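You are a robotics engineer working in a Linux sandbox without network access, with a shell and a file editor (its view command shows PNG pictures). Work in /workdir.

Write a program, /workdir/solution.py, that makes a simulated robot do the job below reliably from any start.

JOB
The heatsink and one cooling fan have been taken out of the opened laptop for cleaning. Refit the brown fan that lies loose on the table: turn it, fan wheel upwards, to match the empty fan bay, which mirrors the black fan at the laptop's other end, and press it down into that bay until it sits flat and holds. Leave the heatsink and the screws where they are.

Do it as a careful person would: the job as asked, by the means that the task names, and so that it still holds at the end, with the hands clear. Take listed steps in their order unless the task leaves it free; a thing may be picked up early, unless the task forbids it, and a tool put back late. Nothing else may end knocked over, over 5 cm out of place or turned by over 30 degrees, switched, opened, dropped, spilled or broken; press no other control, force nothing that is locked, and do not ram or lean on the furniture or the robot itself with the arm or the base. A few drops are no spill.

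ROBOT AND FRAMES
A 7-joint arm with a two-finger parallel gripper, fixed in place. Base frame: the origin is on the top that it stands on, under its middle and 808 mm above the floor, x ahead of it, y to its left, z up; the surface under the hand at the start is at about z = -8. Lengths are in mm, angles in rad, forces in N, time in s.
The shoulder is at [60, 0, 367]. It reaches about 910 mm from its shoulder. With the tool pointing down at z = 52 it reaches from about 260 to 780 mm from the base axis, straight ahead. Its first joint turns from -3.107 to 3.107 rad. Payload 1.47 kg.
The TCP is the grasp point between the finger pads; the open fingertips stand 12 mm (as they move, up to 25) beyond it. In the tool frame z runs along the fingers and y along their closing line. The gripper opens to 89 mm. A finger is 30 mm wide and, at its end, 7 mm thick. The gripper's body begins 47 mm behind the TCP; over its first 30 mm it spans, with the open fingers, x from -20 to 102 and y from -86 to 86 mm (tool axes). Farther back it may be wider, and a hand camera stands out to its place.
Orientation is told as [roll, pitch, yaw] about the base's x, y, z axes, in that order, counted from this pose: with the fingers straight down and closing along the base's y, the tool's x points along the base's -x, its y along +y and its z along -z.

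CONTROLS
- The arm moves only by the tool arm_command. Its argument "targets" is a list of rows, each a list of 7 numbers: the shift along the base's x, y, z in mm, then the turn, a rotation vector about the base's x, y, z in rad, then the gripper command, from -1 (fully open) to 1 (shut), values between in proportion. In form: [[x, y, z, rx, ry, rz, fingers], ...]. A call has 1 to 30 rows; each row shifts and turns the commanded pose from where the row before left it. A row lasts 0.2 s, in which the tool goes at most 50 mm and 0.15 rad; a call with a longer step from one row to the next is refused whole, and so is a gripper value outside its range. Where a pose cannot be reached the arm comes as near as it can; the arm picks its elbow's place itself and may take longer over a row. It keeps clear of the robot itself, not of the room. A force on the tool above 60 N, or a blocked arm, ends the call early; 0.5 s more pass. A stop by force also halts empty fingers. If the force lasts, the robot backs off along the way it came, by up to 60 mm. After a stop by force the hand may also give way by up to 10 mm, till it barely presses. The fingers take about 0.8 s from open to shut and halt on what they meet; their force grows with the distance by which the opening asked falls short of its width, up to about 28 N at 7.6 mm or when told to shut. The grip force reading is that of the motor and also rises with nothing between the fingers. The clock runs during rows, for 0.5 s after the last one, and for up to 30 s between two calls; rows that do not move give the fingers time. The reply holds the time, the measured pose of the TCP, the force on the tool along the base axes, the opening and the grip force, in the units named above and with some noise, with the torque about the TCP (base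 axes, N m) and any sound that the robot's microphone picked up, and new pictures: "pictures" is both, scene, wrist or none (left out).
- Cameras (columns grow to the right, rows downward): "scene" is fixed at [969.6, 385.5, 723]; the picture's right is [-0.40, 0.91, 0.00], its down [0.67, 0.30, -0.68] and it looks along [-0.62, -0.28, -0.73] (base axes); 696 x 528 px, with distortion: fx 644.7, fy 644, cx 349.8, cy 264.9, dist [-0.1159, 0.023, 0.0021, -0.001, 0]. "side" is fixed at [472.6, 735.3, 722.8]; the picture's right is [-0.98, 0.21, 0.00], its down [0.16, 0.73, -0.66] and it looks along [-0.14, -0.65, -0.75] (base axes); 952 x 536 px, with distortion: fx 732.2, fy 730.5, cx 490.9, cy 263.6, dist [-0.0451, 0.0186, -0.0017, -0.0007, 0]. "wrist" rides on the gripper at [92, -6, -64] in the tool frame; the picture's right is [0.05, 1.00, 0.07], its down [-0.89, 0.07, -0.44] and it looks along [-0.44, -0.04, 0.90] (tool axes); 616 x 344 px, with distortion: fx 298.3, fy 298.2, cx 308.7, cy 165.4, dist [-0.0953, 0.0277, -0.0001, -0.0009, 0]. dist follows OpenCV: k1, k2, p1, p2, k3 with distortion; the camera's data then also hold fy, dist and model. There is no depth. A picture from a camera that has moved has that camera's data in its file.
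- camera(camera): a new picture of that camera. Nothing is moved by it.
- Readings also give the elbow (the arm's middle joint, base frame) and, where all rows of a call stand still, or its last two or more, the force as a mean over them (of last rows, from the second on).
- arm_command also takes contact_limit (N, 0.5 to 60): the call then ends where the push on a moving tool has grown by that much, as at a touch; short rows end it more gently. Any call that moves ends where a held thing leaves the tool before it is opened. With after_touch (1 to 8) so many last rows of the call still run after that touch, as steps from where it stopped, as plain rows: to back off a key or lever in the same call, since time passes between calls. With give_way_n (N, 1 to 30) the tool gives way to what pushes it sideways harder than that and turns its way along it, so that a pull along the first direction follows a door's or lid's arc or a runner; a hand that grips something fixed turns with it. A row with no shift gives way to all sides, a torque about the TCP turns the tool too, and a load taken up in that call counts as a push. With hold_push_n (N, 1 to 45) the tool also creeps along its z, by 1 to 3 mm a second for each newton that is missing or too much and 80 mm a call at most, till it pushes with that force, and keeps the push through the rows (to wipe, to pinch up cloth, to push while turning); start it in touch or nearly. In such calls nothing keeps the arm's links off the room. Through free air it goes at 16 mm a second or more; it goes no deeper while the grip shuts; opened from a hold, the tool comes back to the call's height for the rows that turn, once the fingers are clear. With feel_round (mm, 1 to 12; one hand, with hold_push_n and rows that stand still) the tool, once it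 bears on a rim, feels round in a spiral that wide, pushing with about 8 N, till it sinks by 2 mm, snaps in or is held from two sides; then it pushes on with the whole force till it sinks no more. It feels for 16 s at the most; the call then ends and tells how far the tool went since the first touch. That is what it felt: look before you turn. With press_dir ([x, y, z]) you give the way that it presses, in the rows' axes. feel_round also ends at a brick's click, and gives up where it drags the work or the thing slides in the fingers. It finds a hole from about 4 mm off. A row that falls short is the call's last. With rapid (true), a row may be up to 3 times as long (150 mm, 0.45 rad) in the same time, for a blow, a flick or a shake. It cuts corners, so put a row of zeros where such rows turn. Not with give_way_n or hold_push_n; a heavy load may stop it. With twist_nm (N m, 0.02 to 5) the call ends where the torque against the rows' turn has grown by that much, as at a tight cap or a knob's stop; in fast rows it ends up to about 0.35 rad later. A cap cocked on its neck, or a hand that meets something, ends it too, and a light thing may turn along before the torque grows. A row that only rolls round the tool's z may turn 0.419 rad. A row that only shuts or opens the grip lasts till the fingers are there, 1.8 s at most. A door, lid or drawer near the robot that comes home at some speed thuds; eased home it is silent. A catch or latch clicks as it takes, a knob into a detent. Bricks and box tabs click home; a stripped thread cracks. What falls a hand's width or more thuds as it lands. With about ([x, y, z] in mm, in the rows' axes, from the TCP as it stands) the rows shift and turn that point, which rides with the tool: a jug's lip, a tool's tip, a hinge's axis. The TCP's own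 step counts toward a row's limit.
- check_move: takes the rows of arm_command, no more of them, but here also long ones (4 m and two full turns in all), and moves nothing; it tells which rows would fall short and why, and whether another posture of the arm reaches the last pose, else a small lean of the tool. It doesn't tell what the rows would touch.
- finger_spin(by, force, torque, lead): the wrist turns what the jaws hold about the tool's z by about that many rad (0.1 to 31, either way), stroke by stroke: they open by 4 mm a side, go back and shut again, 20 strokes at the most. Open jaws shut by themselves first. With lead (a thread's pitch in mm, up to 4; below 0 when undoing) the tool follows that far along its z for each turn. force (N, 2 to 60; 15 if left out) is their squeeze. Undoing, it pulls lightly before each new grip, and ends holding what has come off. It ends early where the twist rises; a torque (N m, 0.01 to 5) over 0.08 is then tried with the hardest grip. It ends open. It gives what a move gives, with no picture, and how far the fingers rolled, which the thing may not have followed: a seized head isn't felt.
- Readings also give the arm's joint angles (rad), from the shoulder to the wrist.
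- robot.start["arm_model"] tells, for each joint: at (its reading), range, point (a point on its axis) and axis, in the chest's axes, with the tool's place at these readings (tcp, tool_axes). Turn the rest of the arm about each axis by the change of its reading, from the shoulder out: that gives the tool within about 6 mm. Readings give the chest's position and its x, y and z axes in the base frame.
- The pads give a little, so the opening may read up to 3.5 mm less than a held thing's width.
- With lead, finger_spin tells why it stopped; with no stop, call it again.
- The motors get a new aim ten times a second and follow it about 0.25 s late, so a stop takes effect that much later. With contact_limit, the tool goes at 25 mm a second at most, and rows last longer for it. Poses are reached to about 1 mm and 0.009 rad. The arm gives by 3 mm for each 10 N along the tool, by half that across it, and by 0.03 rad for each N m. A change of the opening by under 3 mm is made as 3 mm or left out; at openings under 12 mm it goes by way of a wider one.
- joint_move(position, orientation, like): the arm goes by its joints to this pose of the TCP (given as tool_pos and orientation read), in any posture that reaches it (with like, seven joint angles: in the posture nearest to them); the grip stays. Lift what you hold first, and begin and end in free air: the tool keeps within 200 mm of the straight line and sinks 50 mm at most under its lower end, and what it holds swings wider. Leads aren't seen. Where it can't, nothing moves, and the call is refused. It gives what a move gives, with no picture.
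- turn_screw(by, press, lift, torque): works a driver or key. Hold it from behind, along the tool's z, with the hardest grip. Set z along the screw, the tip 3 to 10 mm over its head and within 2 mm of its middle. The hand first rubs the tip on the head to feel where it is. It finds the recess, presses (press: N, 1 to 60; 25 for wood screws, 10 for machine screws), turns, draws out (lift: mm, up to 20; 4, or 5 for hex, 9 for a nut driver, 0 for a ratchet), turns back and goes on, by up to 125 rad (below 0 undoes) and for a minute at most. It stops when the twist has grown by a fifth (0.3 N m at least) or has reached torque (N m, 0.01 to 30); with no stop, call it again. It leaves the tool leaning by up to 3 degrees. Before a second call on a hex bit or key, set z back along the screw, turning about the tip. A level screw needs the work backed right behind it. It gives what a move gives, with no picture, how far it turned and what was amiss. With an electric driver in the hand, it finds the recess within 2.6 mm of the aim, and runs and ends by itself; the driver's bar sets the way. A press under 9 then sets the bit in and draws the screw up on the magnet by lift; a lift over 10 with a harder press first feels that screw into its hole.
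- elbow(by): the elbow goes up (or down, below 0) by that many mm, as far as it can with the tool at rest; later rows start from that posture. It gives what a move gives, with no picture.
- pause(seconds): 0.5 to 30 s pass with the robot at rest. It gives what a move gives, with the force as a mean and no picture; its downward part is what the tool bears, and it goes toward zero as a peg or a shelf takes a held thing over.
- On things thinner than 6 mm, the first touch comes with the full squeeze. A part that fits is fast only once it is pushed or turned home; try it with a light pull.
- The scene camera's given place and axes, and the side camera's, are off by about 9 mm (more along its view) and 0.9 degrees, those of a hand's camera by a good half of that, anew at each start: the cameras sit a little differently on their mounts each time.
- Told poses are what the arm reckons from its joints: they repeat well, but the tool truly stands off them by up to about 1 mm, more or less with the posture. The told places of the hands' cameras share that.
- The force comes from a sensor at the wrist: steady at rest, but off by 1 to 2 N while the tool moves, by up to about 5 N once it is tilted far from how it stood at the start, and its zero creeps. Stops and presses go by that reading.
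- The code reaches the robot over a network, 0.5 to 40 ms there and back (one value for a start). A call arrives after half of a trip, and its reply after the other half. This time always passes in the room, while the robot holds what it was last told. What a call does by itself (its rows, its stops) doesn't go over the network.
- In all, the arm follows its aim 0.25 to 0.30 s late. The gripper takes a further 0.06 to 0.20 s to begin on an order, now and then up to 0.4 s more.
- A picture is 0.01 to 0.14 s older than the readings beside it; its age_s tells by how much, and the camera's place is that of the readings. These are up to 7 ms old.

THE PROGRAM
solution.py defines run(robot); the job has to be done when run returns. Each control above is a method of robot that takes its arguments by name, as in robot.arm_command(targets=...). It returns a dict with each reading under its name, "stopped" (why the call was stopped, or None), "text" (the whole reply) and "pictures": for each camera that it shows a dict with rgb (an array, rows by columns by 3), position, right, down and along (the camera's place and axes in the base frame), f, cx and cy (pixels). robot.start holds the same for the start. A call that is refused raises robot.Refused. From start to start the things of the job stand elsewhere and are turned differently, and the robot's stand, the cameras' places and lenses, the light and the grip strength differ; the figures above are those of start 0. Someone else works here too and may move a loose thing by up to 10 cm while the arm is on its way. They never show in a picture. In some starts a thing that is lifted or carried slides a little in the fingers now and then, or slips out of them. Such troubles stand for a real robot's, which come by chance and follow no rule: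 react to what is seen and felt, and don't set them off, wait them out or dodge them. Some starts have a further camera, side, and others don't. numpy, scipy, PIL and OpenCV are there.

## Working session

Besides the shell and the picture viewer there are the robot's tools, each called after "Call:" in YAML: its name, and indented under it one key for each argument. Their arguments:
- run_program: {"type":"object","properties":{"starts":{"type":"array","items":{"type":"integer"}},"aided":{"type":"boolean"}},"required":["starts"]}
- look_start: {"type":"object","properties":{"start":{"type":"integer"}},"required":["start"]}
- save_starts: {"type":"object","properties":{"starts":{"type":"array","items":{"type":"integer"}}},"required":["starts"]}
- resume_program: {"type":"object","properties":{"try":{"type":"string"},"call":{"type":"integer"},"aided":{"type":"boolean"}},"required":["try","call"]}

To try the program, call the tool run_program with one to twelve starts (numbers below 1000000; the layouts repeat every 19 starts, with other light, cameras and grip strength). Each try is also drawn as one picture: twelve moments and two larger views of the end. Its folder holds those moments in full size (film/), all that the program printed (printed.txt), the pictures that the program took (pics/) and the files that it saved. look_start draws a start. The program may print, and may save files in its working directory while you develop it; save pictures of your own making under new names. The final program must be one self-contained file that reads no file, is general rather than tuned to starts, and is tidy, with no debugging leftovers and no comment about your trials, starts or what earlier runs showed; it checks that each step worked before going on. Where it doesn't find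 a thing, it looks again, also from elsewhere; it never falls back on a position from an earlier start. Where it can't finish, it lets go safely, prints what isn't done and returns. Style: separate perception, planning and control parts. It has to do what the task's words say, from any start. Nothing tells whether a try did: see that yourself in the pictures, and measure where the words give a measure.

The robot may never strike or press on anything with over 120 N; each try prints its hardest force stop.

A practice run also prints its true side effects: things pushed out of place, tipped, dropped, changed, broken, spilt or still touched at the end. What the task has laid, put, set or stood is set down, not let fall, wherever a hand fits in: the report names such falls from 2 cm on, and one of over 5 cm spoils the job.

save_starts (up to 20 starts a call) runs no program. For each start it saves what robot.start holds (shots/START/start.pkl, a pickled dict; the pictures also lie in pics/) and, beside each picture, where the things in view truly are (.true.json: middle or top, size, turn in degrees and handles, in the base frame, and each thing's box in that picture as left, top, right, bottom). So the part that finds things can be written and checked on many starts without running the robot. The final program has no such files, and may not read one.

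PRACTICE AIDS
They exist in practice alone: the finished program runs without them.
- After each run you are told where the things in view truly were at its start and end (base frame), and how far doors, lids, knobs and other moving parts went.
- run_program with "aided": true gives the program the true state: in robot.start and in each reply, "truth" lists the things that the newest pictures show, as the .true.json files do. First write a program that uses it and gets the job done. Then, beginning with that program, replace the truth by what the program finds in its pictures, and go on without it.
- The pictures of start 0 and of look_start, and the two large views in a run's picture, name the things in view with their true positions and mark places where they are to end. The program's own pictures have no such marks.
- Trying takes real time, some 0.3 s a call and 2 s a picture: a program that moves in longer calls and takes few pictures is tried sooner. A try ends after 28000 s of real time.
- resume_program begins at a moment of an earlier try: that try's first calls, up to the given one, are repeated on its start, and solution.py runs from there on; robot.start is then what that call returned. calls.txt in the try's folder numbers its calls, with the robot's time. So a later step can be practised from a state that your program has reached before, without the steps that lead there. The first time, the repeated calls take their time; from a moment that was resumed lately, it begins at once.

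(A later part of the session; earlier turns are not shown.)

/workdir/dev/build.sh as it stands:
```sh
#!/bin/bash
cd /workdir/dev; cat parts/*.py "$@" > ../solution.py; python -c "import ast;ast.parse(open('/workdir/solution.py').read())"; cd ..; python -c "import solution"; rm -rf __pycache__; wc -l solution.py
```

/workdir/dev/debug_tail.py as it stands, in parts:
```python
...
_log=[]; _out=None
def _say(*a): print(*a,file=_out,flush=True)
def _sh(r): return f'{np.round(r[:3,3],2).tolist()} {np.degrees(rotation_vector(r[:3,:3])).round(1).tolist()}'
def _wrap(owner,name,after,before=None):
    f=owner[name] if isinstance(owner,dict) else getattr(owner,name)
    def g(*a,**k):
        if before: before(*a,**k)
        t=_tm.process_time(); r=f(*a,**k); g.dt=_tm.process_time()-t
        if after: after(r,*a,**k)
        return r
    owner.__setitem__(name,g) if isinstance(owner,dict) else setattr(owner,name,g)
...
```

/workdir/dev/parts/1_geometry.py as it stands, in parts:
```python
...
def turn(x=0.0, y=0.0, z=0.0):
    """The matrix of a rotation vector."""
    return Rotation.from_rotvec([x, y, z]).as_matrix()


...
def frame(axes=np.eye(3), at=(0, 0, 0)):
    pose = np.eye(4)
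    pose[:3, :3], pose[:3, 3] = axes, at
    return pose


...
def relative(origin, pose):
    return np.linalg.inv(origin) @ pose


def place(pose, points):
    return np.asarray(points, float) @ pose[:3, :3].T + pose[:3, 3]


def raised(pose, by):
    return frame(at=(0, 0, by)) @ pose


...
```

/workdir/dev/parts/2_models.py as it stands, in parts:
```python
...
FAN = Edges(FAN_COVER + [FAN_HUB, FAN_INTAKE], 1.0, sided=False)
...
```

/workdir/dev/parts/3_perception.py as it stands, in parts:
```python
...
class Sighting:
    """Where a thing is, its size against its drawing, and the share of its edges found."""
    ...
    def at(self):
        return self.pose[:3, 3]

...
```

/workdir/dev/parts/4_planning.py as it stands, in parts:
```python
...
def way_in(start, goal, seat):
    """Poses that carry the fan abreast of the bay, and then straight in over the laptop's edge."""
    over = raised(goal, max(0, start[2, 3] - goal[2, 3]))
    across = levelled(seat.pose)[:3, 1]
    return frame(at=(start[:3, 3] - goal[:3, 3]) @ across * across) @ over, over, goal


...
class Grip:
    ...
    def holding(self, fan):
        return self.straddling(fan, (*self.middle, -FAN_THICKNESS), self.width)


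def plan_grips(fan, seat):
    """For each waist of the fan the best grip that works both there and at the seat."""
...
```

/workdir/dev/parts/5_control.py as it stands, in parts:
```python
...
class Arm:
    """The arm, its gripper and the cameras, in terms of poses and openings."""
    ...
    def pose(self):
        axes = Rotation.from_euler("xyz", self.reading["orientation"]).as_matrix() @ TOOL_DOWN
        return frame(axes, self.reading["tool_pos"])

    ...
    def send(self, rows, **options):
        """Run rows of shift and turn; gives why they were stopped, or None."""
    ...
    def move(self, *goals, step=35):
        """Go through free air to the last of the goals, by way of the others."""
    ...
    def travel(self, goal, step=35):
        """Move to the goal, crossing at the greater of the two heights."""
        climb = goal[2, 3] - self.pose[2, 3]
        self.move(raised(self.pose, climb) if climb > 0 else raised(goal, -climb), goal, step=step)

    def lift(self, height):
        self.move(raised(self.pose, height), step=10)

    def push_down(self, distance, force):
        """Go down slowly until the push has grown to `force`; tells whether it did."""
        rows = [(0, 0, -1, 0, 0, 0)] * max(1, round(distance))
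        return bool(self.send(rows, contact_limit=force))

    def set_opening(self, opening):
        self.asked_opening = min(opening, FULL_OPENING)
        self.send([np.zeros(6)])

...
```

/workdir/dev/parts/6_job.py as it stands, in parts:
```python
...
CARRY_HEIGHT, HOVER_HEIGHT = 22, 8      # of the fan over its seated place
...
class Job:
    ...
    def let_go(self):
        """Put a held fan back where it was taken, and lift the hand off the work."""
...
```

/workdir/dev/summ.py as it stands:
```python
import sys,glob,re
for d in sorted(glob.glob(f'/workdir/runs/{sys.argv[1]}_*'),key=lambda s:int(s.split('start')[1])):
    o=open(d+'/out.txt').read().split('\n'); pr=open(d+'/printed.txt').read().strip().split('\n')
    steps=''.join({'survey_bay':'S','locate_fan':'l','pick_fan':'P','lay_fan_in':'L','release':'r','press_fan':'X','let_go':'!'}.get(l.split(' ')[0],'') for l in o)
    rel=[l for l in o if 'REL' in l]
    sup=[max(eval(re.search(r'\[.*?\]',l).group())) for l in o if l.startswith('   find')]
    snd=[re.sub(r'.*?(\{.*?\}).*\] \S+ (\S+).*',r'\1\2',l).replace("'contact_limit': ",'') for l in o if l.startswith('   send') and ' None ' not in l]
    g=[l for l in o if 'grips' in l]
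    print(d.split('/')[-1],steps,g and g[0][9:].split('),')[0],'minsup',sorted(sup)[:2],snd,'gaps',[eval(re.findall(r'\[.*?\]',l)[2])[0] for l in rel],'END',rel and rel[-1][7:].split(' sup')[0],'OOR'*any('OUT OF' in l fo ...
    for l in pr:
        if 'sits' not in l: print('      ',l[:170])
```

```bash
cd /workdir/dev; python summ.py 016; for s in 3 28 32 5 4 6; do echo == $s; grep "send\|lay_fan\|grips" ../runs/016_start$s/out.txt | cut -c1-140; done
```

```text
016_start3 SlPL!lPL!lPL!lPLrlXl [(1.6, 0.0 minsup [0.85, 0.9] ['{}snap'] gaps [8.99, 4.48, 0.63, 0.94, 0.31, 0.32] END [0.12, 0.12, -0.4] [-0.3, -0.3, 0.2] [0.32, 0.74] 
       Setback: a move ended early: stopped in row 5: the held thing left the tool; the commanded pose is now the measured one
       Setback: a move ended early: stopped in row 6: the held thing left the tool; the commanded pose is now the measured one
       Setback: a move ended early: stopped in row 15: the held thing left the tool; the commanded pose is now the measured one
016_start4 SlPLrlXl [(1.6, 0.0 minsup [0.89, 0.89] ['{6}snap'] gaps [0.25, 0.52, 0.7, 0.83, 0.34] END [0.16, 0.08, -0.34] [-0.4, -0.2, -0.2] [0.34, 0.73] 
016_start5 SlPL!lPLrlXl [(1.6, 0.0 minsup [0.82, 0.87] ['{6}snap'] gaps [0.69, 0.43, 0.78, 0.72, 0.42] END [0.18, 0.09, -0.35] [-0.3, -0.5, 0.3] [0.42, 0.89] 
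       Setback: a move ended early: stopped in row 5: the held thing left the tool; the commanded pose is now the measured one
016_start6 SlPLrlXl [(1.6, 0.0 minsup [0.79, 0.8] ['{6}snap'] gaps [0.72, 0.57, 1.04, 0.68, 0.66] END [0.25, -0.02, -0.36] [-0.2, -0.4, 0.5] [0.66, 0.75] 
016_start28 SlPL!lPLrlXl [(3.1, 0.35)] minsup [0.79, 0.83] ['{6}snap'] gaps [1.43, 0.23, 0.6, 0.53, 0.31] END [0.09, 0.1, -0.2] [0.1, -0.1, 0.3] [0.31, 0.3] 
       Setback: a move ended early: stopped in row 9: the held thing left the tool; the commanded pose is now the measured one
016_start32 SlPL!lPLrlXl [(1.6, 0.0 minsup [0.71, 0.85] ['{6}snap'] gaps [17.8, 1.22, 0.17, 0.33, 0.3, 0.26] END [-0.13, -0.01, -0.41] [-0.1, 0.5, -0.2] [0.26, 0.74] 
       Setback: a move ended early: stopped in row 17: the held thing left the tool; the commanded pose is now the measured one
== 3
   grips [(1.6, 0.0), (3.1, 0.0)]
   send 45.9 {'contact_limit': 3} [412.4, 409.6, 8.4] [0.2, -0.2, 0.7] 80.1 None stopped in row 25: the force on the tool changed b 
   send 48.6 {} [412.1, 409.3, 12.1] [0.2, -0.4, 0.0] 69.2 None  
lay_fan_in 48.6
   send 49.9 {} [411.4, 409.4, 41.8] [0.3, 0.1, -0.1] 43.2 None stopped in row 5: the held thing left the tool; th 
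   grips [(1.6, 0.0), (3.1, 0.0)]
   send 67.0 {'contact_limit': 3} [413.2, 408.0, 8.2] [0.2, -0.4, 0.5] 80.9 None stopped in row 24: the force on the tool changed b 
   send 69.7 {} [412.8, 407.5, 12.0] [0.1, -0.1, -0.4] 69.2 None  
lay_fan_in 69.7
   send 71.1 {} [412.9, 407.6, 42.7] [-0.1, -0.2, -0.5] 56.4 None stopped in row 6: the held thing left the tool; th 
   grips [(1.6, 0.0), (3.1, 0.0)]
   send 88.3 {'contact_limit': 3} [416.2, 407.5, 8.6] [-0.3, -0.7, 1.0] 80.1 None stopped in row 25: the force on the tool changed b 
   send 91.1 {} [416.2, 407.0, 11.9] [0.0, -0.2, 0.2] 69.2 None  
lay_fan_in 91.1
   send 96.1 {} [632.2, 308.5, 41.8] [-0.2, -0.4, -0.7] 28.3 None stopped in row 15: the held thing left the tool; t 
   grips [(1.6, 0.0), (3.1, 0.0)]
   send 112.7 {'contact_limit': 3} [636.3, 314.6, 20.0] [-0.1, -0.3, 0.2] 80.1 None stopped in row 23: the force on the tool changed b 
   send 115.5 {} [635.1, 314.4, 23.0] [-0.1, -0.4, -0.1] 69.2 None  
lay_fan_in 115.5
   send 124.2 {'contact_limit': 3} [629.5, 311.1, 23.6] [-0.2, -0.2, 0.1] 69.2 None stopped in row 10: the force on the tool changed b 
   send 125.8 {} [629.5, 311.1, 23.5] [0.2, -0.5, -0.2] 75.9 snap  
   grips [(1.6, 0.0), (3.1, 0.0)]
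   send 137.2 {'contact_limit': 6} [638.2, 306.3, 30.3] [-0.7, -0.7, 0.6] 44.5 None stopped in row 11: the force on the tool changed b 
== 28
   grips [(3.1, 0.35)]
   send 45.6 {'contact_limit': 3} [7.9, 636.0, 11.1] [-0.3, 0.2, 0.4] 88.8 None stopped in row 24: the force on the tool changed b 
   send 48.3 {} [8.2, 634.7, 13.8] [-0.1, 0.2, 2.5] 83.2 None  
lay_fan_in 48.3
   send 52.6 {} [127.7, 719.2, 45.0] [-0.3, -0.2, -0.4] 0.0 None stopped in row 9: the held thing left the tool; th 
   grips [(3.1, 0.35)]
   send 66.5 {'contact_limit': 3} [90.2, 728.4, 11.3] [-0.4, -0.5, 0.6] 88.8 None stopped in row 25: the force on the tool changed b 
   send 69.4 {} [90.1, 728.1, 13.9] [-0.4, -0.3, 2.3] 83.2 None  
lay_fan_in 69.4
   send 79.9 {'contact_limit': 3} [250.3, 706.9, 23.6] [-0.6, -0.2, 0.6] 83.2 None stopped in row 10: the force on the tool changed b 
   send 81.1 {} [250.3, 706.9, 23.5] [-0.5, 0.0, 0.2] 88.8 None  
   grips [(3.1, 0.35)]
   send 89.7 {'contact_limit': 6} [258.3, 707.6, 36.1] [-0.8, -0.8, 1.3] 44.5 snap stopped in row 13: the force on the tool changed b 
== 32
   grips [(1.6, 0.0), (0.0, 0.0)]
   send 44.7 {'contact_limit': 3} [371.8, 80.0, 12.1] [0.1, -0.1, 0.3] 80.0 None stopped in row 23: the force on the tool changed b 
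   send 47.5 {} [371.8, 79.3, 15.4] [0.4, 0.4, 0.0] 69.1 None  
lay_fan_in 47.5
   send 53.0 {} [279.2, 303.9, 46.6] [0.1, 0.0, -0.6] 52.0 None stopped in row 17: the held thing left the tool; t 
   grips [(1.6, 0.0), (0.0, 0.0)]
   send 67.6 {'contact_limit': 3} [269.0, 314.0, 24.1] [-0.1, -0.2, 0.5] 80.8 None stopped in row 22: the force on the tool changed b 
   send 70.5 {} [268.8, 314.3, 27.3] [-0.2, 0.0, -0.3] 69.1 None  
lay_fan_in 70.5
   send 79.2 {'contact_limit': 3} [279.1, 304.8, 25.6] [0.4, -0.3, 0.1] 69.1 None stopped in row 9: the force on the tool changed by 
   send 80.9 {} [279.1, 304.5, 25.6] [0.3, -0.1, 0.0] 76.0 None  
   grips [(1.6, 0.0), (0.0, 0.0)]
   send 90.3 {'contact_limit': 6} [276.0, 309.6, 34.2] [-0.4, -0.1, 0.9] 44.0 snap stopped in row 11: the force on the tool changed b 
== 5
   grips [(1.6, 0.0), (3.1, 0.0)]
   send 47.0 {'contact_limit': 3} [424.6, 334.4, 15.1] [-0.4, -0.1, 0.7] 79.9 None stopped in row 23: the force on the tool changed b 
   send 49.9 {} [424.9, 334.5, 18.4] [-0.6, -0.1, 0.4] 69.1 None  
lay_fan_in 49.9
   send 53.3 {} [504.4, 370.3, 48.7] [-0.2, 0.2, -0.4] 5.9 None stopped in row 5: the held thing left the tool; th 
   grips [(1.6, 0.0), (3.1, 0.0)]
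   send 70.3 {'contact_limit': 3} [465.3, 381.7, 14.9] [-0.4, -0.1, 1.0] 80.7 None stopped in row 25: the force on the tool changed b 
   send 73.2 {} [465.3, 380.8, 18.8] [-0.8, -0.2, 2.1] 69.1 None  
lay_fan_in 73.2
   send 84.0 {'contact_limit': 3} [646.0, 236.1, 28.9] [-0.5, 0.1, 1.2] 69.1 None stopped in row 9: the force on the tool changed by 
   send 85.2 {} [645.8, 236.1, 28.9] [-0.5, 0.1, 0.4] 75.9 None  
   grips [(1.6, 0.0), (3.1, 0.0)]
   send 96.1 {'contact_limit': 6} [653.3, 233.9, 37.2] [-0.7, -0.3, 0.8] 43.5 snap stopped in row 12: the force on the tool changed b 
== 4
   grips [(1.6, 0.0), (3.1, 0.0)]
   send 47.5 {'contact_limit': 3} [361.2, 348.8, 7.5] [0.2, -0.1, 1.0] 80.8 None stopped in row 24: the force on the tool changed b 
   send 50.3 {} [360.7, 349.0, 11.0] [0.4, 0.1, 0.0] 69.2 None  
lay_fan_in 50.3
   send 62.0 {'contact_limit': 3} [591.6, 256.1, 21.2] [0.3, 0.0, 0.3] 69.2 None stopped in row 9: the force on the tool changed by 
   send 63.2 {} [591.6, 256.1, 21.1] [0.3, 0.1, -0.1] 76.0 None  
   grips [(1.6, 0.0), (3.1, 0.0)]
   send 74.3 {'contact_limit': 6} [597.7, 255.7, 29.3] [-0.4, -0.2, 0.8] 44.4 snap stopped in row 13: the force on the tool changed b 
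== 6
   grips [(1.6, 0.0), (3.1, 0.0)]
   send 47.2 {'contact_limit': 3} [433.7, 328.8, 10.9] [-0.5, -0.3, 0.6] 81.2 None stopped in row 24: the force on the tool changed b 
   send 50.1 {} [433.7, 328.8, 14.8] [0.1, 0.0, 0.0] 69.3 None  
lay_fan_in 50.1
   send 61.4 {'contact_limit': 3} [636.1, 189.3, 25.1] [-0.2, -0.2, 0.2] 69.3 None stopped in row 8: the force on the tool changed by 
   send 62.5 {} [636.1, 189.4, 25.1] [-0.1, 0.0, 0.0] 75.9 None  
   grips [(1.6, 0.0), (3.1, 0.0)]
   send 73.3 {'contact_limit': 6} [642.7, 186.5, 33.4] [-0.3, -0.4, 0.8] 44.6 snap stopped in row 11: the force on the tool changed b 
```

View /workdir/runs/016_start3/film.png

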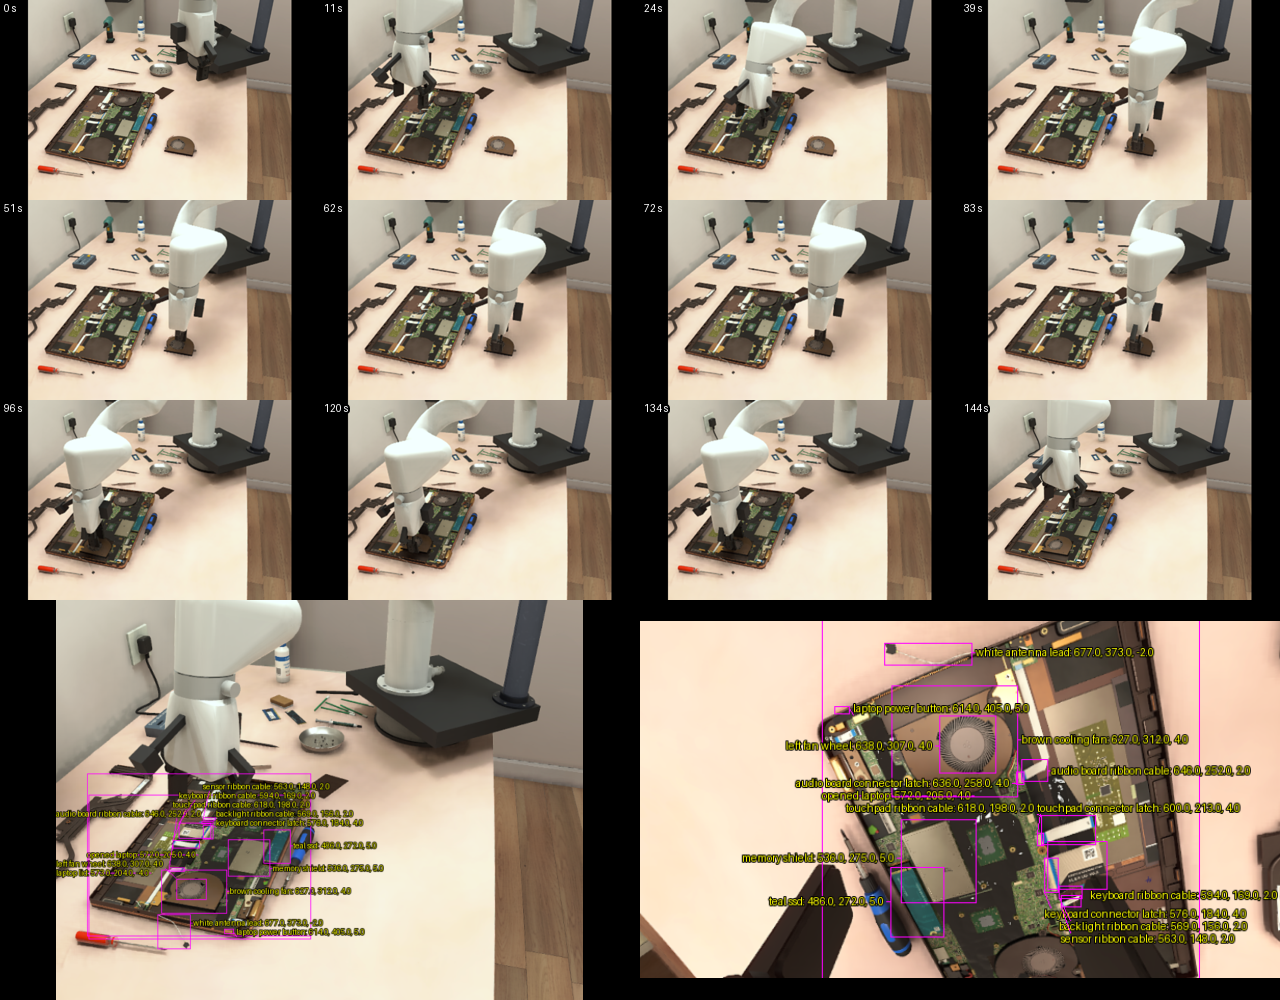

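```bash
cd /workdir/dev; tail -8 ../runs/016_start3/calls.txt | cut -c1-150; grep CAL ../runs/016_start3/out.txt; grep find ../runs/016_start3/out.txt | tail -1
cat > pull.py <<'E'


def run(robot):
    a=Arm(robot)
    fan=Sighting(frame(turn(z=np.radians(-129.2)),(627.6,311.7,6.2)))
    g=plan_grips(fan,fan)[0]
    a.asked_opening=77
    a.travel(raised(g.holding(fan),14))
    a.push_down(20,3); print(a.reading['tool_pos'])
    a.move(raised(a.pose,2.3))
    a.set_opening(0); print(a.reading['tool_pos'],a.opening,a.reading.get('heard'))
    for i in range(14):
        a.send([(0,0,0.5,0,0,0)]+[np.zeros(6)]*3)
        print(a.reading['tool_pos'],a.reading['ft_force'],a.opening,a.reading.get('heard'))
E
./build.sh pull.py
```

```text
76 130.7 s arm_command
77 130.7 s camera
78 134.5 s arm_command
79 137.2 s arm_command
80 138.7 s arm_command
81 141.8 s arm_command
82 141.8 s camera
83 143.8 s arm_command
   CAL [627.51, 311.59, 6.36] [0.1, 0.1, -129.4] 1.0022 mount [-5.09, 0.04, 2.51] [0.2, -0.3, 0.1]
   find 25 FAN [0.98, 0.98, 0.52, 0.35] [627.83, 311.28, 6.06] [-0.3, 0.3, -129.3] 0.4s
865 solution.py
```

Call:
resume_program:
  try: "016_start3"
  call: 82

```text
start 3: the program ran to its end; ended at 170 s after 18 calls; force stops 0; side effects: left fan is still touched; picture: runs/017_start3/film.png
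truly, at the start (base frame, mm): opened laptop middle [572.0, 205.0, 4.0], turned -130.0 degrees; brown cooling fan middle [407.0, 413.0, -4.0], turned -132.0 degrees; left fan wheel middle [418.0, 407.0, -4.0], turned to 0.0 degrees (shut 0.0, open 360.0); blue precision screwdriver middle [469.0, 311.0, 3.0], turned -41.0 degrees; teal ssd middle [486.0, 272.0, 5.0], turned -130.0 degrees; memory shield middle [535.0, 275.0, 5.0], turned -130.0 degrees; laptop power button middle [613.0, 405.0, 5.0], slid to -0.0 (shut 0.0, open 1.0); plastic pry card middle [328.0, 136.0, -7.0], turned -148.0 degrees; black cooling fan middle [485.0, 137.0, 4.0], turned -130.0 degrees; laptop lid middle [573.0, 204.0, -4.0], turned to -0.0 degrees (shut 0.0, open 135.0); right fan wheel middle [487.0, 127.0, 4.0], turned to -0.0 degrees (shut 0.0, open 360.0); keyboard connector latch middle [576.0, 184.0, 4.0], turned to -0.0 degrees (shut 0.0, open 90.0); red antenna lead middle [470.0, 107.0, 8.0], turned to -0.0 degrees (shut 0.0, open 150.0); backlight ribbon cable middle [569.0, 157.0, 2.0], turned to -0.0 degrees (shut 0.0, open 50.0); sensor ribbon cable middle [563.0, 148.0, 2.0], turned to -0.0 degrees (shut 0.0, open 50.0); audio board ribbon cable middle [646.0, 252.0, 2.0], turned to -0.0 degrees (shut 0.0, open 50.0)
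truly, at the end (base frame, mm): opened laptop middle [573.0, 205.0, 4.0], turned -130.0 degrees; left fan wheel middle [638.0, 307.0, 11.0], turned to -0.6 degrees (shut 0.0, open 360.0); brown cooling fan middle [627.0, 312.0, 11.0], turned -130.0 degrees; audio board connector latch middle [637.0, 258.0, 4.0], turned to -0.0 degrees (shut 0.0, open 90.0); audio board ribbon cable middle [646.0, 252.0, 2.0], turned to 0.0 degrees (shut 0.0, open 50.0); white antenna lead middle [677.0, 373.0, -2.0], turned to 0.0 degrees (shut 0.0, open 150.0); laptop power button middle [614.0, 405.0, 5.0], slid to -0.0 (shut 0.0, open 1.0); memory shield middle [536.0, 276.0, 5.0], turned -130.0 degrees; touchpad connector latch middle [600.0, 213.0, 4.0], turned to -0.0 degrees (shut 0.0, open 90.0); touchpad ribbon cable middle [618.0, 198.0, 2.0], turned to 0.0 degrees (shut 0.0, open 50.0); laptop lid middle [574.0, 204.0, -4.0], turned to -0.0 degrees (shut 0.0, open 135.0); keyboard connector latch middle [577.0, 184.0, 4.0], turned to -0.0 degrees (shut 0.0, open 90.0); keyboard ribbon cable middle [594.0, 169.0, 2.0], turned to 0.0 degrees (shut 0.0, open 50.0); teal ssd middle [486.0, 272.0, 5.0], turned -130.0 degrees; red screwdriver middle [752.0, 358.0, 0.0], turned 55.0 degrees; backlight ribbon cable middle [569.0, 157.0, 2.0], turned to 0.0 degrees (shut 0.0, open 50.0)
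truly, parts that move: left fan wheel turns from 0 (shut) to 360 (open) degrees: 0 at the start, -1 to 0 on the way, -0.6 at the end; laptop power button slides from 0 (shut) to 1 (open) mm: -0 at the start, -0 to -0 on the way, -0 at the end; laptop lid turns from 0 (shut) to 135 (open) degrees: -0 at the start, -0 to -0 on the way, -0 at the end; right fan wheel turns from 0 (shut) to 360 (open) degrees: -0 at the start, -0 to -0 on the way, -0 at the end; keyboard connector latch turns from 0 (shut) to 90 (open) degrees: -0 at the start, -0 to -0 on the way, -0 at the end; red antenna lead turns from 0 (shut) to 150 (open) degrees: -0 at the start, -0 to -0 on the way, -0 at the end; backlight ribbon cable turns from 0 (shut) to 50 (open) degrees: -0 at the start, -0 to -0 on the way, 0 at the end; sensor ribbon cable turns from 0 (shut) to 50 (open) degrees: -0 at the start, -0 to -0 on the way, 0 at the end
[631.9, 308.7, 19.6]
[631.8, 308.4, 22.0] 69.2 None
[631.8, 308.4, 22.0] [0.3, -0.2, -0.2] 69.2 None
[631.8, 308.6, 22.9] [0.2, -0.1, -0.3] 69.2 pop
[631.8, 308.6, 22.9] [0.1, 0.1, -0.4] 69.2 None
[631.8, 308.5, 24.0] [0.2, -0.2, -1.0] 69.2 None
[631.8, 308.5, 24.0] [0.2, -0.2, -0.9] 69.2 None
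[631.7, 308.5, 24.8] [0.1, -0.3, -1.0] 69.2 None
[631.7, 308.5, 24.8] [0.3, -0.2, -1.0] 69.2 None
[631.7, 308.4, 25.7] [0.3, 0.1, -1.0] 69.2 None
[631.7, 308.7, 26.4] [0.2, -0.3, -1.0] 69.2 None
[631.7, 308.7, 26.4] [0.2, 0.1, -0.9] 69.2 None
[631.6, 308.4, 27.2] [0.2, -0.2, -0.8] 69.2 None
[631.6, 308.4, 27.2] [0.2, 0.0, -1.0] 69.2 None
[631.5, 308.5, 28.0] [0.0, -0.3, -0.9] 69.2 None
[631.6, 308.6, 28.8] [0.1, -0.2, -0.9] 69.2 None
```

```bash
cd /workdir/dev; cat > gentle.py <<'E'


_mv=Arm.move
def _mv2(a,*g,step=35):
    return _mv(a,*g,step=(4 if step<=10 else 10) if a.holds else step)
Arm.move=_mv2
E
./build.sh debug_tail.py gentle.py
```

```text
901 solution.py
```

Call:
run_program:
  starts: [3,28,32,5]
  aided: true

```text
start 3: the program ran to its end; ended at 85 s after 50 calls; force stops 0; side effects: none; picture: runs/018_start3/film.png
truly, at the start (base frame, mm): opened laptop middle [572.0, 205.0, 4.0], turned -130.0 degrees; brown cooling fan middle [407.0, 413.0, -4.0], turned -132.0 degrees; left fan wheel middle [418.0, 407.0, -4.0], turned to 0.0 degrees (shut 0.0, open 360.0); blue precision screwdriver middle [469.0, 311.0, 3.0], turned -41.0 degrees; teal ssd middle [486.0, 272.0, 5.0], turned -130.0 degrees; memory shield middle [535.0, 275.0, 5.0], turned -130.0 degrees; laptop power button middle [613.0, 405.0, 5.0], slid to -0.0 (shut 0.0, open 1.0); plastic pry card middle [328.0, 136.0, -7.0], turned -148.0 degrees; black cooling fan middle [485.0, 137.0, 4.0], turned -130.0 degrees; laptop lid middle [573.0, 204.0, -4.0], turned to -0.0 degrees (shut 0.0, open 135.0); right fan wheel middle [487.0, 127.0, 4.0], turned to -0.0 degrees (shut 0.0, open 360.0); keyboard connector latch middle [576.0, 184.0, 4.0],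 turned to -0.0 degrees (shut 0.0, open 90.0); red antenna lead middle [470.0, 107.0, 8.0], turned to -0.0 degrees (shut 0.0, open 150.0); backlight ribbon cable middle [569.0, 157.0, 2.0], turned to -0.0 degrees (shut 0.0, open 50.0); sensor ribbon cable middle [563.0, 148.0, 2.0], turned to -0.0 degrees (shut 0.0, open 50.0); audio board ribbon cable middle [646.0, 252.0, 2.0], turned to -0.0 degrees (shut 0.0, open 50.0)
truly, at the end (base frame, mm): opened laptop middle [572.0, 204.0, 4.0], turned -130.0 degrees; brown cooling fan middle [626.0, 312.0, 4.0], turned -129.0 degrees; left fan wheel middle [637.0, 307.0, 4.0], turned to 0.0 degrees (shut 0.0, open 360.0); audio board connector latch middle [636.0, 258.0, 4.0], turned to -0.0 degrees (shut 0.0, open 90.0); memory shield middle [535.0, 275.0, 5.0], turned -130.0 degrees; audio board ribbon cable middle [645.0, 252.0, 2.0], turned to -0.0 degrees (shut 0.0, open 50.0); touchpad connector latch middle [600.0, 213.0, 4.0], turned to -0.0 degrees (shut 0.0, open 90.0); touchpad ribbon cable middle [618.0, 198.0, 2.0], turned to 0.0 degrees (shut 0.0, open 50.0); laptop lid middle [573.0, 204.0, -4.0], turned to -0.0 degrees (shut 0.0, open 135.0); keyboard connector latch middle [576.0, 183.0, 4.0], turned to -0.0 degrees (shut 0.0, open 90.0); teal ssd middle [486.0, 271.0, 5.0], turned -130.0 degrees; laptop power button middle [613.0, 404.0, 5.0], slid to -0.0 (shut 0.0, open 1.0); keyboard ribbon cable middle [594.0, 168.0, 2.0], turned to 0.0 degrees (shut 0.0, open 50.0); white antenna lead middle [676.0, 373.0, -2.0], turned to 0.0 degrees (shut 0.0, open 150.0); backlight connector latch middle [560.0, 163.0, 4.0], turned to -0.0 degrees (shut 0.0, open 90.0); backlight ribbon cable middle [569.0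, 156.0, 2.0], turned to 0.0 degrees (shut 0.0, open 50.0)
truly, parts that move: left fan wheel turns from 0 (shut) to 360 (open) degrees: 0 at the start, 0 to 0 on the way, 0 at the end; laptop power button slides from 0 (shut) to 1 (open) mm: -0 at the start, -0 to -0 on the way, -0 at the end; laptop lid turns from 0 (shut) to 135 (open) degrees: -0 at the start, -0 to -0 on the way, -0 at the end; right fan wheel turns from 0 (shut) to 360 (open) degrees: -0 at the start, -0 to -0 on the way, -0 at the end; keyboard connector latch turns from 0 (shut) to 90 (open) degrees: -0 at the start, -0 to -0 on the way, -0 at the end; red antenna lead turns from 0 (shut) to 150 (open) degrees: -0 at the start, -0 to -0 on the way, -0 at the end; backlight ribbon cable turns from 0 (shut) to 50 (open) degrees: -0 at the start, -0 to -0 on the way, 0 at the end; sensor ribbon cable turns from 0 (shut) to 50 (open) degrees: -0 at the start, -0 to -0 on the way, -0 at the end
The brown fan has snapped into its bay and sits flat.

start 28: the program ran to its end; ended at 118 s after 72 calls; force stops 0; side effects: none; picture: runs/018_start28/film.png
truly, at the start (base frame, mm): opened laptop middle [271.0, 585.0, 6.0], turned -91.0 degrees; plastic pry card middle [207.0, 325.0, -5.0], turned 117.0 degrees; screw dish middle [163.0, 233.0, 3.0], turned -66.0 degrees; red antenna lead middle [252.0, 445.0, 10.0], turned to -0.0 degrees (shut 0.0, open 150.0); black cooling fan middle [246.0, 478.0, 6.0], turned -91.0 degrees; right fan wheel middle [254.0, 471.0, 6.0], turned to -0.0 degrees (shut 0.0, open 360.0); steel tweezers middle [351.0, 324.0, -1.0], turned -76.0 degrees; tweezers leg middle [341.0, 315.0, -1.0], turned to -0.0 degrees (shut 0.0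, open 3.0); nylon spudger middle [354.0, 256.0, -3.0], turned 88.0 degrees; usb board connector latch middle [286.0, 505.0, 6.0], turned to -0.0 degrees (shut 0.0, open 90.0); usb board ribbon cable middle [303.0, 504.0, 4.0], turned to -0.0 degrees (shut 0.0, open 50.0); black ssd middle [333.0, 186.0, -4.0], turned -98.0 degrees; thermal paste syringe middle [164.0, 117.0, -1.0], turned -89.0 degrees; syringe plunger middle [220.0, 118.0, 0.0], slid to 0.0 (shut 0.0, open 30.0); sensor ribbon cable middle [299.0, 535.0, 4.0], turned to -0.0 degrees (shut 0.0, open 50.0); backlight ribbon cable middle [299.0, 545.0, 4.0], turned to -0.0 degrees (shut 0.0, open 50.0)
truly, at the end (base frame, mm): opened laptop middle [271.0, 585.0, 6.0], turned -91.0 degrees; memory shield middle [198.0, 617.0, 7.0], turned -91.0 degrees; brown cooling fan middle [246.0, 703.0, 6.0], turned -91.0 degrees; audio board connector latch middle [288.0, 666.0, 6.0], turned to -0.0 degrees (shut 0.0, open 90.0); left fan wheel middle [258.0, 706.0, 6.0], turned to 0.3 degrees (shut 0.0, open 360.0); touchpad connector latch middle [288.0, 609.0, 6.0], turned to -0.0 degrees (shut 0.0, open 90.0); audio board ribbon cable middle [299.0, 668.0, 4.0], turned to -0.0 degrees (shut 0.0, open 50.0); teal ssd middle [162.0, 583.0, 7.0], turned -91.0 degrees; laptop lid middle [272.0, 585.0, -3.0], turned to -0.0 degrees (shut 0.0, open 135.0); touchpad ribbon cable middle [311.0, 608.0, 4.0], turned to -0.0 degrees (shut 0.0, open 50.0); keyboard connector latch middle [287.0, 571.0, 6.0], turned to -0.0 degrees (shut 0.0, open 90.0); keyboard ribbon cable middle [311.0, 570.0, 4.0], turned to -0.0 degrees (shut 0.0, open 50.0); backlight connector latch middle [288.0, 545.0, 6.0], turned to -0.0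 degrees (shut 0.0, open 90.0); ssd screw middle [161.0, 543.0, 7.0], turned -91.0 degrees; backlight ribbon cable middle [299.0, 545.0, 4.0], turned to -0.0 degrees (shut 0.0, open 50.0); sensor connector latch middle [287.0, 535.0, 6.0], turned to -0.0 degrees (shut 0.0, open 90.0)
truly, parts that move: red antenna lead turns from 0 (shut) to 150 (open) degrees: -0 at the start, -0 to -0 on the way, -0 at the end; right fan wheel turns from 0 (shut) to 360 (open) degrees: -0 at the start, -0 to -0 on the way, -0 at the end; tweezers leg turns from 0 (shut) to 3 (open) degrees: -0 at the start, -0 to -0 on the way, -0 at the end; usb board connector latch turns from 0 (shut) to 90 (open) degrees: -0 at the start, -0 to -0 on the way, -0 at the end; usb board ribbon cable turns from 0 (shut) to 50 (open) degrees: -0 at the start, -0 to -0 on the way, -0 at the end; syringe plunger slides from 0 (shut) to 30 (open) mm: 0 at the start, 0 to 0 on the way, 0 at the end; sensor ribbon cable turns from 0 (shut) to 50 (open) degrees: -0 at the start, -0 to -0 on the way, -0 at the end; backlight ribbon cable turns from 0 (shut) to 50 (open) degrees: -0 at the start, -0 to -0 on the way, -0 at the end
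Setback: a move ended early: stopped in row 8: the held thing left the tool; the commanded pose is now the measured one
Setback: a move ended early: stopped in row 8: the held thing left the tool; the commanded pose is now the measured one
The brown fan has snapped into its bay and sits flat.

start 32: the program ran to its end; ended at 127 s after 73 calls; force stops 0; side effects: none; picture: runs/018_start32/film.png
truly, at the start (base frame, mm): opened laptop middle [394.0, 337.0, 8.0], turned 6.0 degrees; memory shield middle [371.0, 261.0, 9.0], turned 6.0 degrees; audio board connector latch middle [311.0, 344.0, 8.0], turned to -0.0 degrees (shut 0.0, open 90.0); teal ssd middle [409.0, 229.0, 8.0], turned 6.0 degrees; audio board ribbon cable middle [309.0, 354.0, 6.0], turned to -0.0 degrees (shut 0.0, open 50.0); keyboard connector latch middle [406.0, 355.0, 8.0], turned to -0.0 degrees (shut 0.0, open 90.0); laptop lid middle [394.0, 338.0, -1.0], turned to -0.0 degrees (shut 0.0, open 135.0); blue precision screwdriver middle [398.0, 190.0, 7.0], turned 95.0 degrees; touchpad ribbon cable middle [366.0, 374.0, 5.0], turned to -0.0 degrees (shut 0.0, open 50.0); keyboard ribbon cable middle [403.0, 378.0, 5.0], turned to -0.0 degrees (shut 0.0, open 50.0); white antenna lead middle [202.0, 289.0, 1.0], turned to 0.0 degrees (shut 0.0, open 150.0); backlight ribbon cable middle [430.0, 369.0, 6.0], turned to -0.0 degrees (shut 0.0, open 50.0); sensor ribbon cable middle [440.0, 371.0, 6.0], turned to -0.0 degrees (shut 0.0, open 50.0); usb board connector latch middle [471.0, 362.0, 8.0], turned to -0.0 degrees (shut 0.0, open 90.0); usb board ribbon cable middle [470.0, 378.0, 6.0], turned to -0.0 degrees (shut 0.0, open 50.0); black cooling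 fan middle [504.0, 325.0, 7.0], turned 6.0 degrees
truly, at the end (base frame, mm): opened laptop middle [394.0, 337.0, 8.0], turned 6.0 degrees; brown cooling fan middle [280.0, 297.0, 7.0], turned 6.0 degrees; left fan wheel middle [276.0, 309.0, 7.0], turned to 0.6 degrees (shut 0.0, open 360.0); white antenna lead middle [202.0, 289.0, 1.0], turned to 0.0 degrees (shut 0.0, open 150.0); audio board connector latch middle [311.0, 343.0, 8.0], turned to -0.0 degrees (shut 0.0, open 90.0); audio board ribbon cable middle [308.0, 354.0, 6.0], turned to -0.0 degrees (shut 0.0, open 50.0); memory shield middle [371.0, 260.0, 9.0], turned 6.0 degrees; touchpad ribbon cable middle [366.0, 374.0, 5.0], turned to -0.0 degrees (shut 0.0, open 50.0); teal ssd middle [409.0, 229.0, 8.0], turned 6.0 degrees; laptop lid middle [394.0, 338.0, -1.0], turned to -0.0 degrees (shut 0.0, open 135.0); keyboard connector latch middle [406.0, 355.0, 8.0], turned to -0.0 degrees (shut 0.0, open 90.0); red screwdriver middle [161.0, 351.0, 3.0], turned -168.0 degrees; keyboard ribbon cable middle [403.0, 378.0, 5.0], turned to -0.0 degrees (shut 0.0, open 50.0); blue precision screwdriver middle [398.0, 190.0, 7.0], turned 95.0 degrees; ssd screw middle [449.0, 233.0, 9.0], turned 6.0 degrees; backlight ribbon cable middle [430.0, 369.0, 6.0], turned to -0.0 degrees (shut 0.0, open 50.0)
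truly, parts that move: audio board connector latch turns from 0 (shut) to 90 (open) degrees: -0 at the start, -0 to -0 on the way, -0 at the end; audio board ribbon cable turns from 0 (shut) to 50 (open) degrees: -0 at the start, -0 to -0 on the way, -0 at the end; keyboard connector latch turns from 0 (shut) to 90 (open) degrees: -0 at the start, -0 to -0 on the way, -0 at the end; laptop lid turns from 0 (shut) to 135 (open) degrees: -0 at the start, -0 to -0 on the way, -0 at the end; touchpad ribbon cable turns from 0 (shut) to 50 (open) degrees: -0 at the start, -0 to -0 on the way, -0 at the end; keyboard ribbon cable turns from 0 (shut) to 50 (open) degrees: -0 at the start, -0 to -0 on the way, -0 at the end; white antenna lead turns from 0 (shut) to 150 (open) degrees: 0 at the start, 0 to 0 on the way, 0 at the end; backlight ribbon cable turns from 0 (shut) to 50 (open) degrees: -0 at the start, -0 to -0 on the way, -0 at the end
Setback: a move ended early: stopped in row 8: the held thing left the tool; the commanded pose is now the measured one
Setback: a move ended early: stopped in row 9: the held thing left the tool; the commanded pose is now the measured one
The brown fan has snapped into its bay and sits flat.

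start 5: the program ran to its end; ended at 87 s after 50 calls; force stops 0; side effects: none; picture: runs/018_start5/film.png
truly, at the start (base frame, mm): opened laptop middle [584.0, 134.0, 11.0], turned -132.0 degrees; brown cooling fan middle [419.0, 339.0, 2.0], turned -132.0 degrees; left fan wheel middle [430.0, 333.0, 2.0], turned to 0.0 degrees (shut 0.0, open 360.0); blue precision screwdriver middle [481.0, 237.0, 10.0], turned -41.0 degrees
truly, at the end (base frame, mm): opened laptop middle [584.0, 134.0, 11.0], turned -132.0 degrees; brown cooling fan middle [642.0, 240.0, 10.0], turned -132.0 degrees; left fan wheel middle [653.0, 234.0, 11.0], turned to -0.1 degrees (shut 0.0, open 360.0); audio board connector latch middle [649.0, 185.0, 11.0], turned to -0.0 degrees (shut 0.0, open 90.0); memory shield middle [549.0, 206.0, 12.0], turned -132.0 degrees; audio board ribbon cable middle [659.0, 179.0, 9.0], turned to -0.0 degrees (shut 0.0, open 50.0); touchpad connector latch middle [611.0, 141.0, 11.0], turned to -0.0 degrees (shut 0.0, open 90.0); touchpad ribbon cable middle [629.0, 126.0, 9.0], turned to 0.0 degrees (shut 0.0, open 50.0); laptop lid middle [584.0, 134.0, 2.0], turned to -0.0 degrees (shut 0.0, open 135.0); laptop power button middle [632.0, 333.0, 11.0], slid to -0.0 (shut 0.0, open 1.0); teal ssd middle [500.0, 204.0, 12.0], turned -132.0 degrees; keyboard connector latch middle [587.0, 113.0, 11.0], turned to -0.0 degrees (shut 0.0, open 90.0); white antenna lead middle [694.0, 299.0, 4.0], turned to 0.0 degrees (shut 0.0, open 150.0); keyboard ribbon cable middle [604.0, 97.0, 9.0], turned to -0.0 degrees (shut 0.0, open 50.0); backlight ribbon cable middle [578.0, 86.0, 9.0], turned to -0.0 degrees (shut 0.0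, open 50.0); blue precision screwdriver middle [481.0, 237.0, 10.0], turned -41.0 degrees
truly, parts that move: left fan wheel turns from 0 (shut) to 360 (open) degrees: 0 at the start, -0.1 to 0 on the way, -0.1 at the end; audio board ribbon cable turns from 0 (shut) to 50 (open) degrees: -0 at the start, -0 to -0 on the way, -0 at the end; white antenna lead turns from 0 (shut) to 150 (open) degrees: 0 at the start, 0 to 0 on the way, 0 at the end; touchpad ribbon cable turns from 0 (shut) to 50 (open) degrees: -0 at the start, -0 to -0 on the way, 0 at the end; laptop lid turns from 0 (shut) to 135 (open) degrees: -0 at the start, -0 to -0 on the way, -0 at the end; keyboard connector latch turns from 0 (shut) to 90 (open) degrees: -0 at the start, -0 to -0 on the way, -0 at the end; keyboard ribbon cable turns from 0 (shut) to 50 (open) degrees: -0 at the start, -0 to -0 on the way, -0 at the end; backlight ribbon cable turns from 0 (shut) to 50 (open) degrees: -0 at the start, -0 to -0 on the way, -0 at the end
The brown fan has snapped into its bay and sits flat.
```

```bash
cd /workdir/dev; grep -h grips ../runs/012_start*/out.txt | head -20; ls ../runs | grep 012; cat > path_drops.py <<'E'


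# ---------------- rehearsal: falls all along the way in ----------------
ROUNDS=40
_ys=[-160,-151,-144,-137,-122,-108,-80,-62,-46,-30,-15,-7]
_lay=Job.lay_fan_in
def _lay2(j):
    if not _ys: return _lay(j)
    a=j.arm; y=_ys[0]
    a.lift(max(12,j.seat.at[2]+CARRY_HEIGHT-j.fan.place(FAN.points)[:,2].min()))
    a.move(*way_in(a.pose,j.seat.pose@frame(at=(0,y,CARRY_HEIGHT))@np.linalg.inv(j.in_hand),j.seat),step=25)
    _ys.pop(0); _say('DROP',y)
    a.set_opening(a.opening+6); a.move(raised(a.pose,15)); a.set_opening(0)
    j.let_go()
Job.lay_fan_in=_lay2
def _tr(r,j,*a):
    t=_log[-1]['T'].get('brown cooling fan'); _say('   TRUE',t and (t['centre'],t['yaw'],t['tilt']),j.seat and _sh(relative(j.seat.pose,j.fan.pose)))
_wrap(Job,'inspect_fan',_tr)
E
./build.sh debug_tail.py path_drops.py
```

```text
   grips [(1.6, 0.0), (3.1, 0.0)]
   grips [(1.6, 0.0), (3.1, 0.0)]
   grips [(1.6, 0.0), (0.0, 0.0)]
   grips [(1.6, 0.0), (0.0, 0.0)]
   grips [(1.6, 0.0), (0.0, 0.0)]
   grips [(1.6, 0.0), (0.0, 0.0)]
   grips [(1.6, 0.0), (0.0, 0.0)]
   grips [(1.6, 0.0), (0.0, 0.0)]
   grips [(3.1, 0.56)]
   grips [(3.1, 0.56)]
   grips [(3.1, 0.35)]
   grips [(3.1, 0.35)]
012_start10
012_start13
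012_start18
012_start2
012_start8
012_start9
913 solution.py
```

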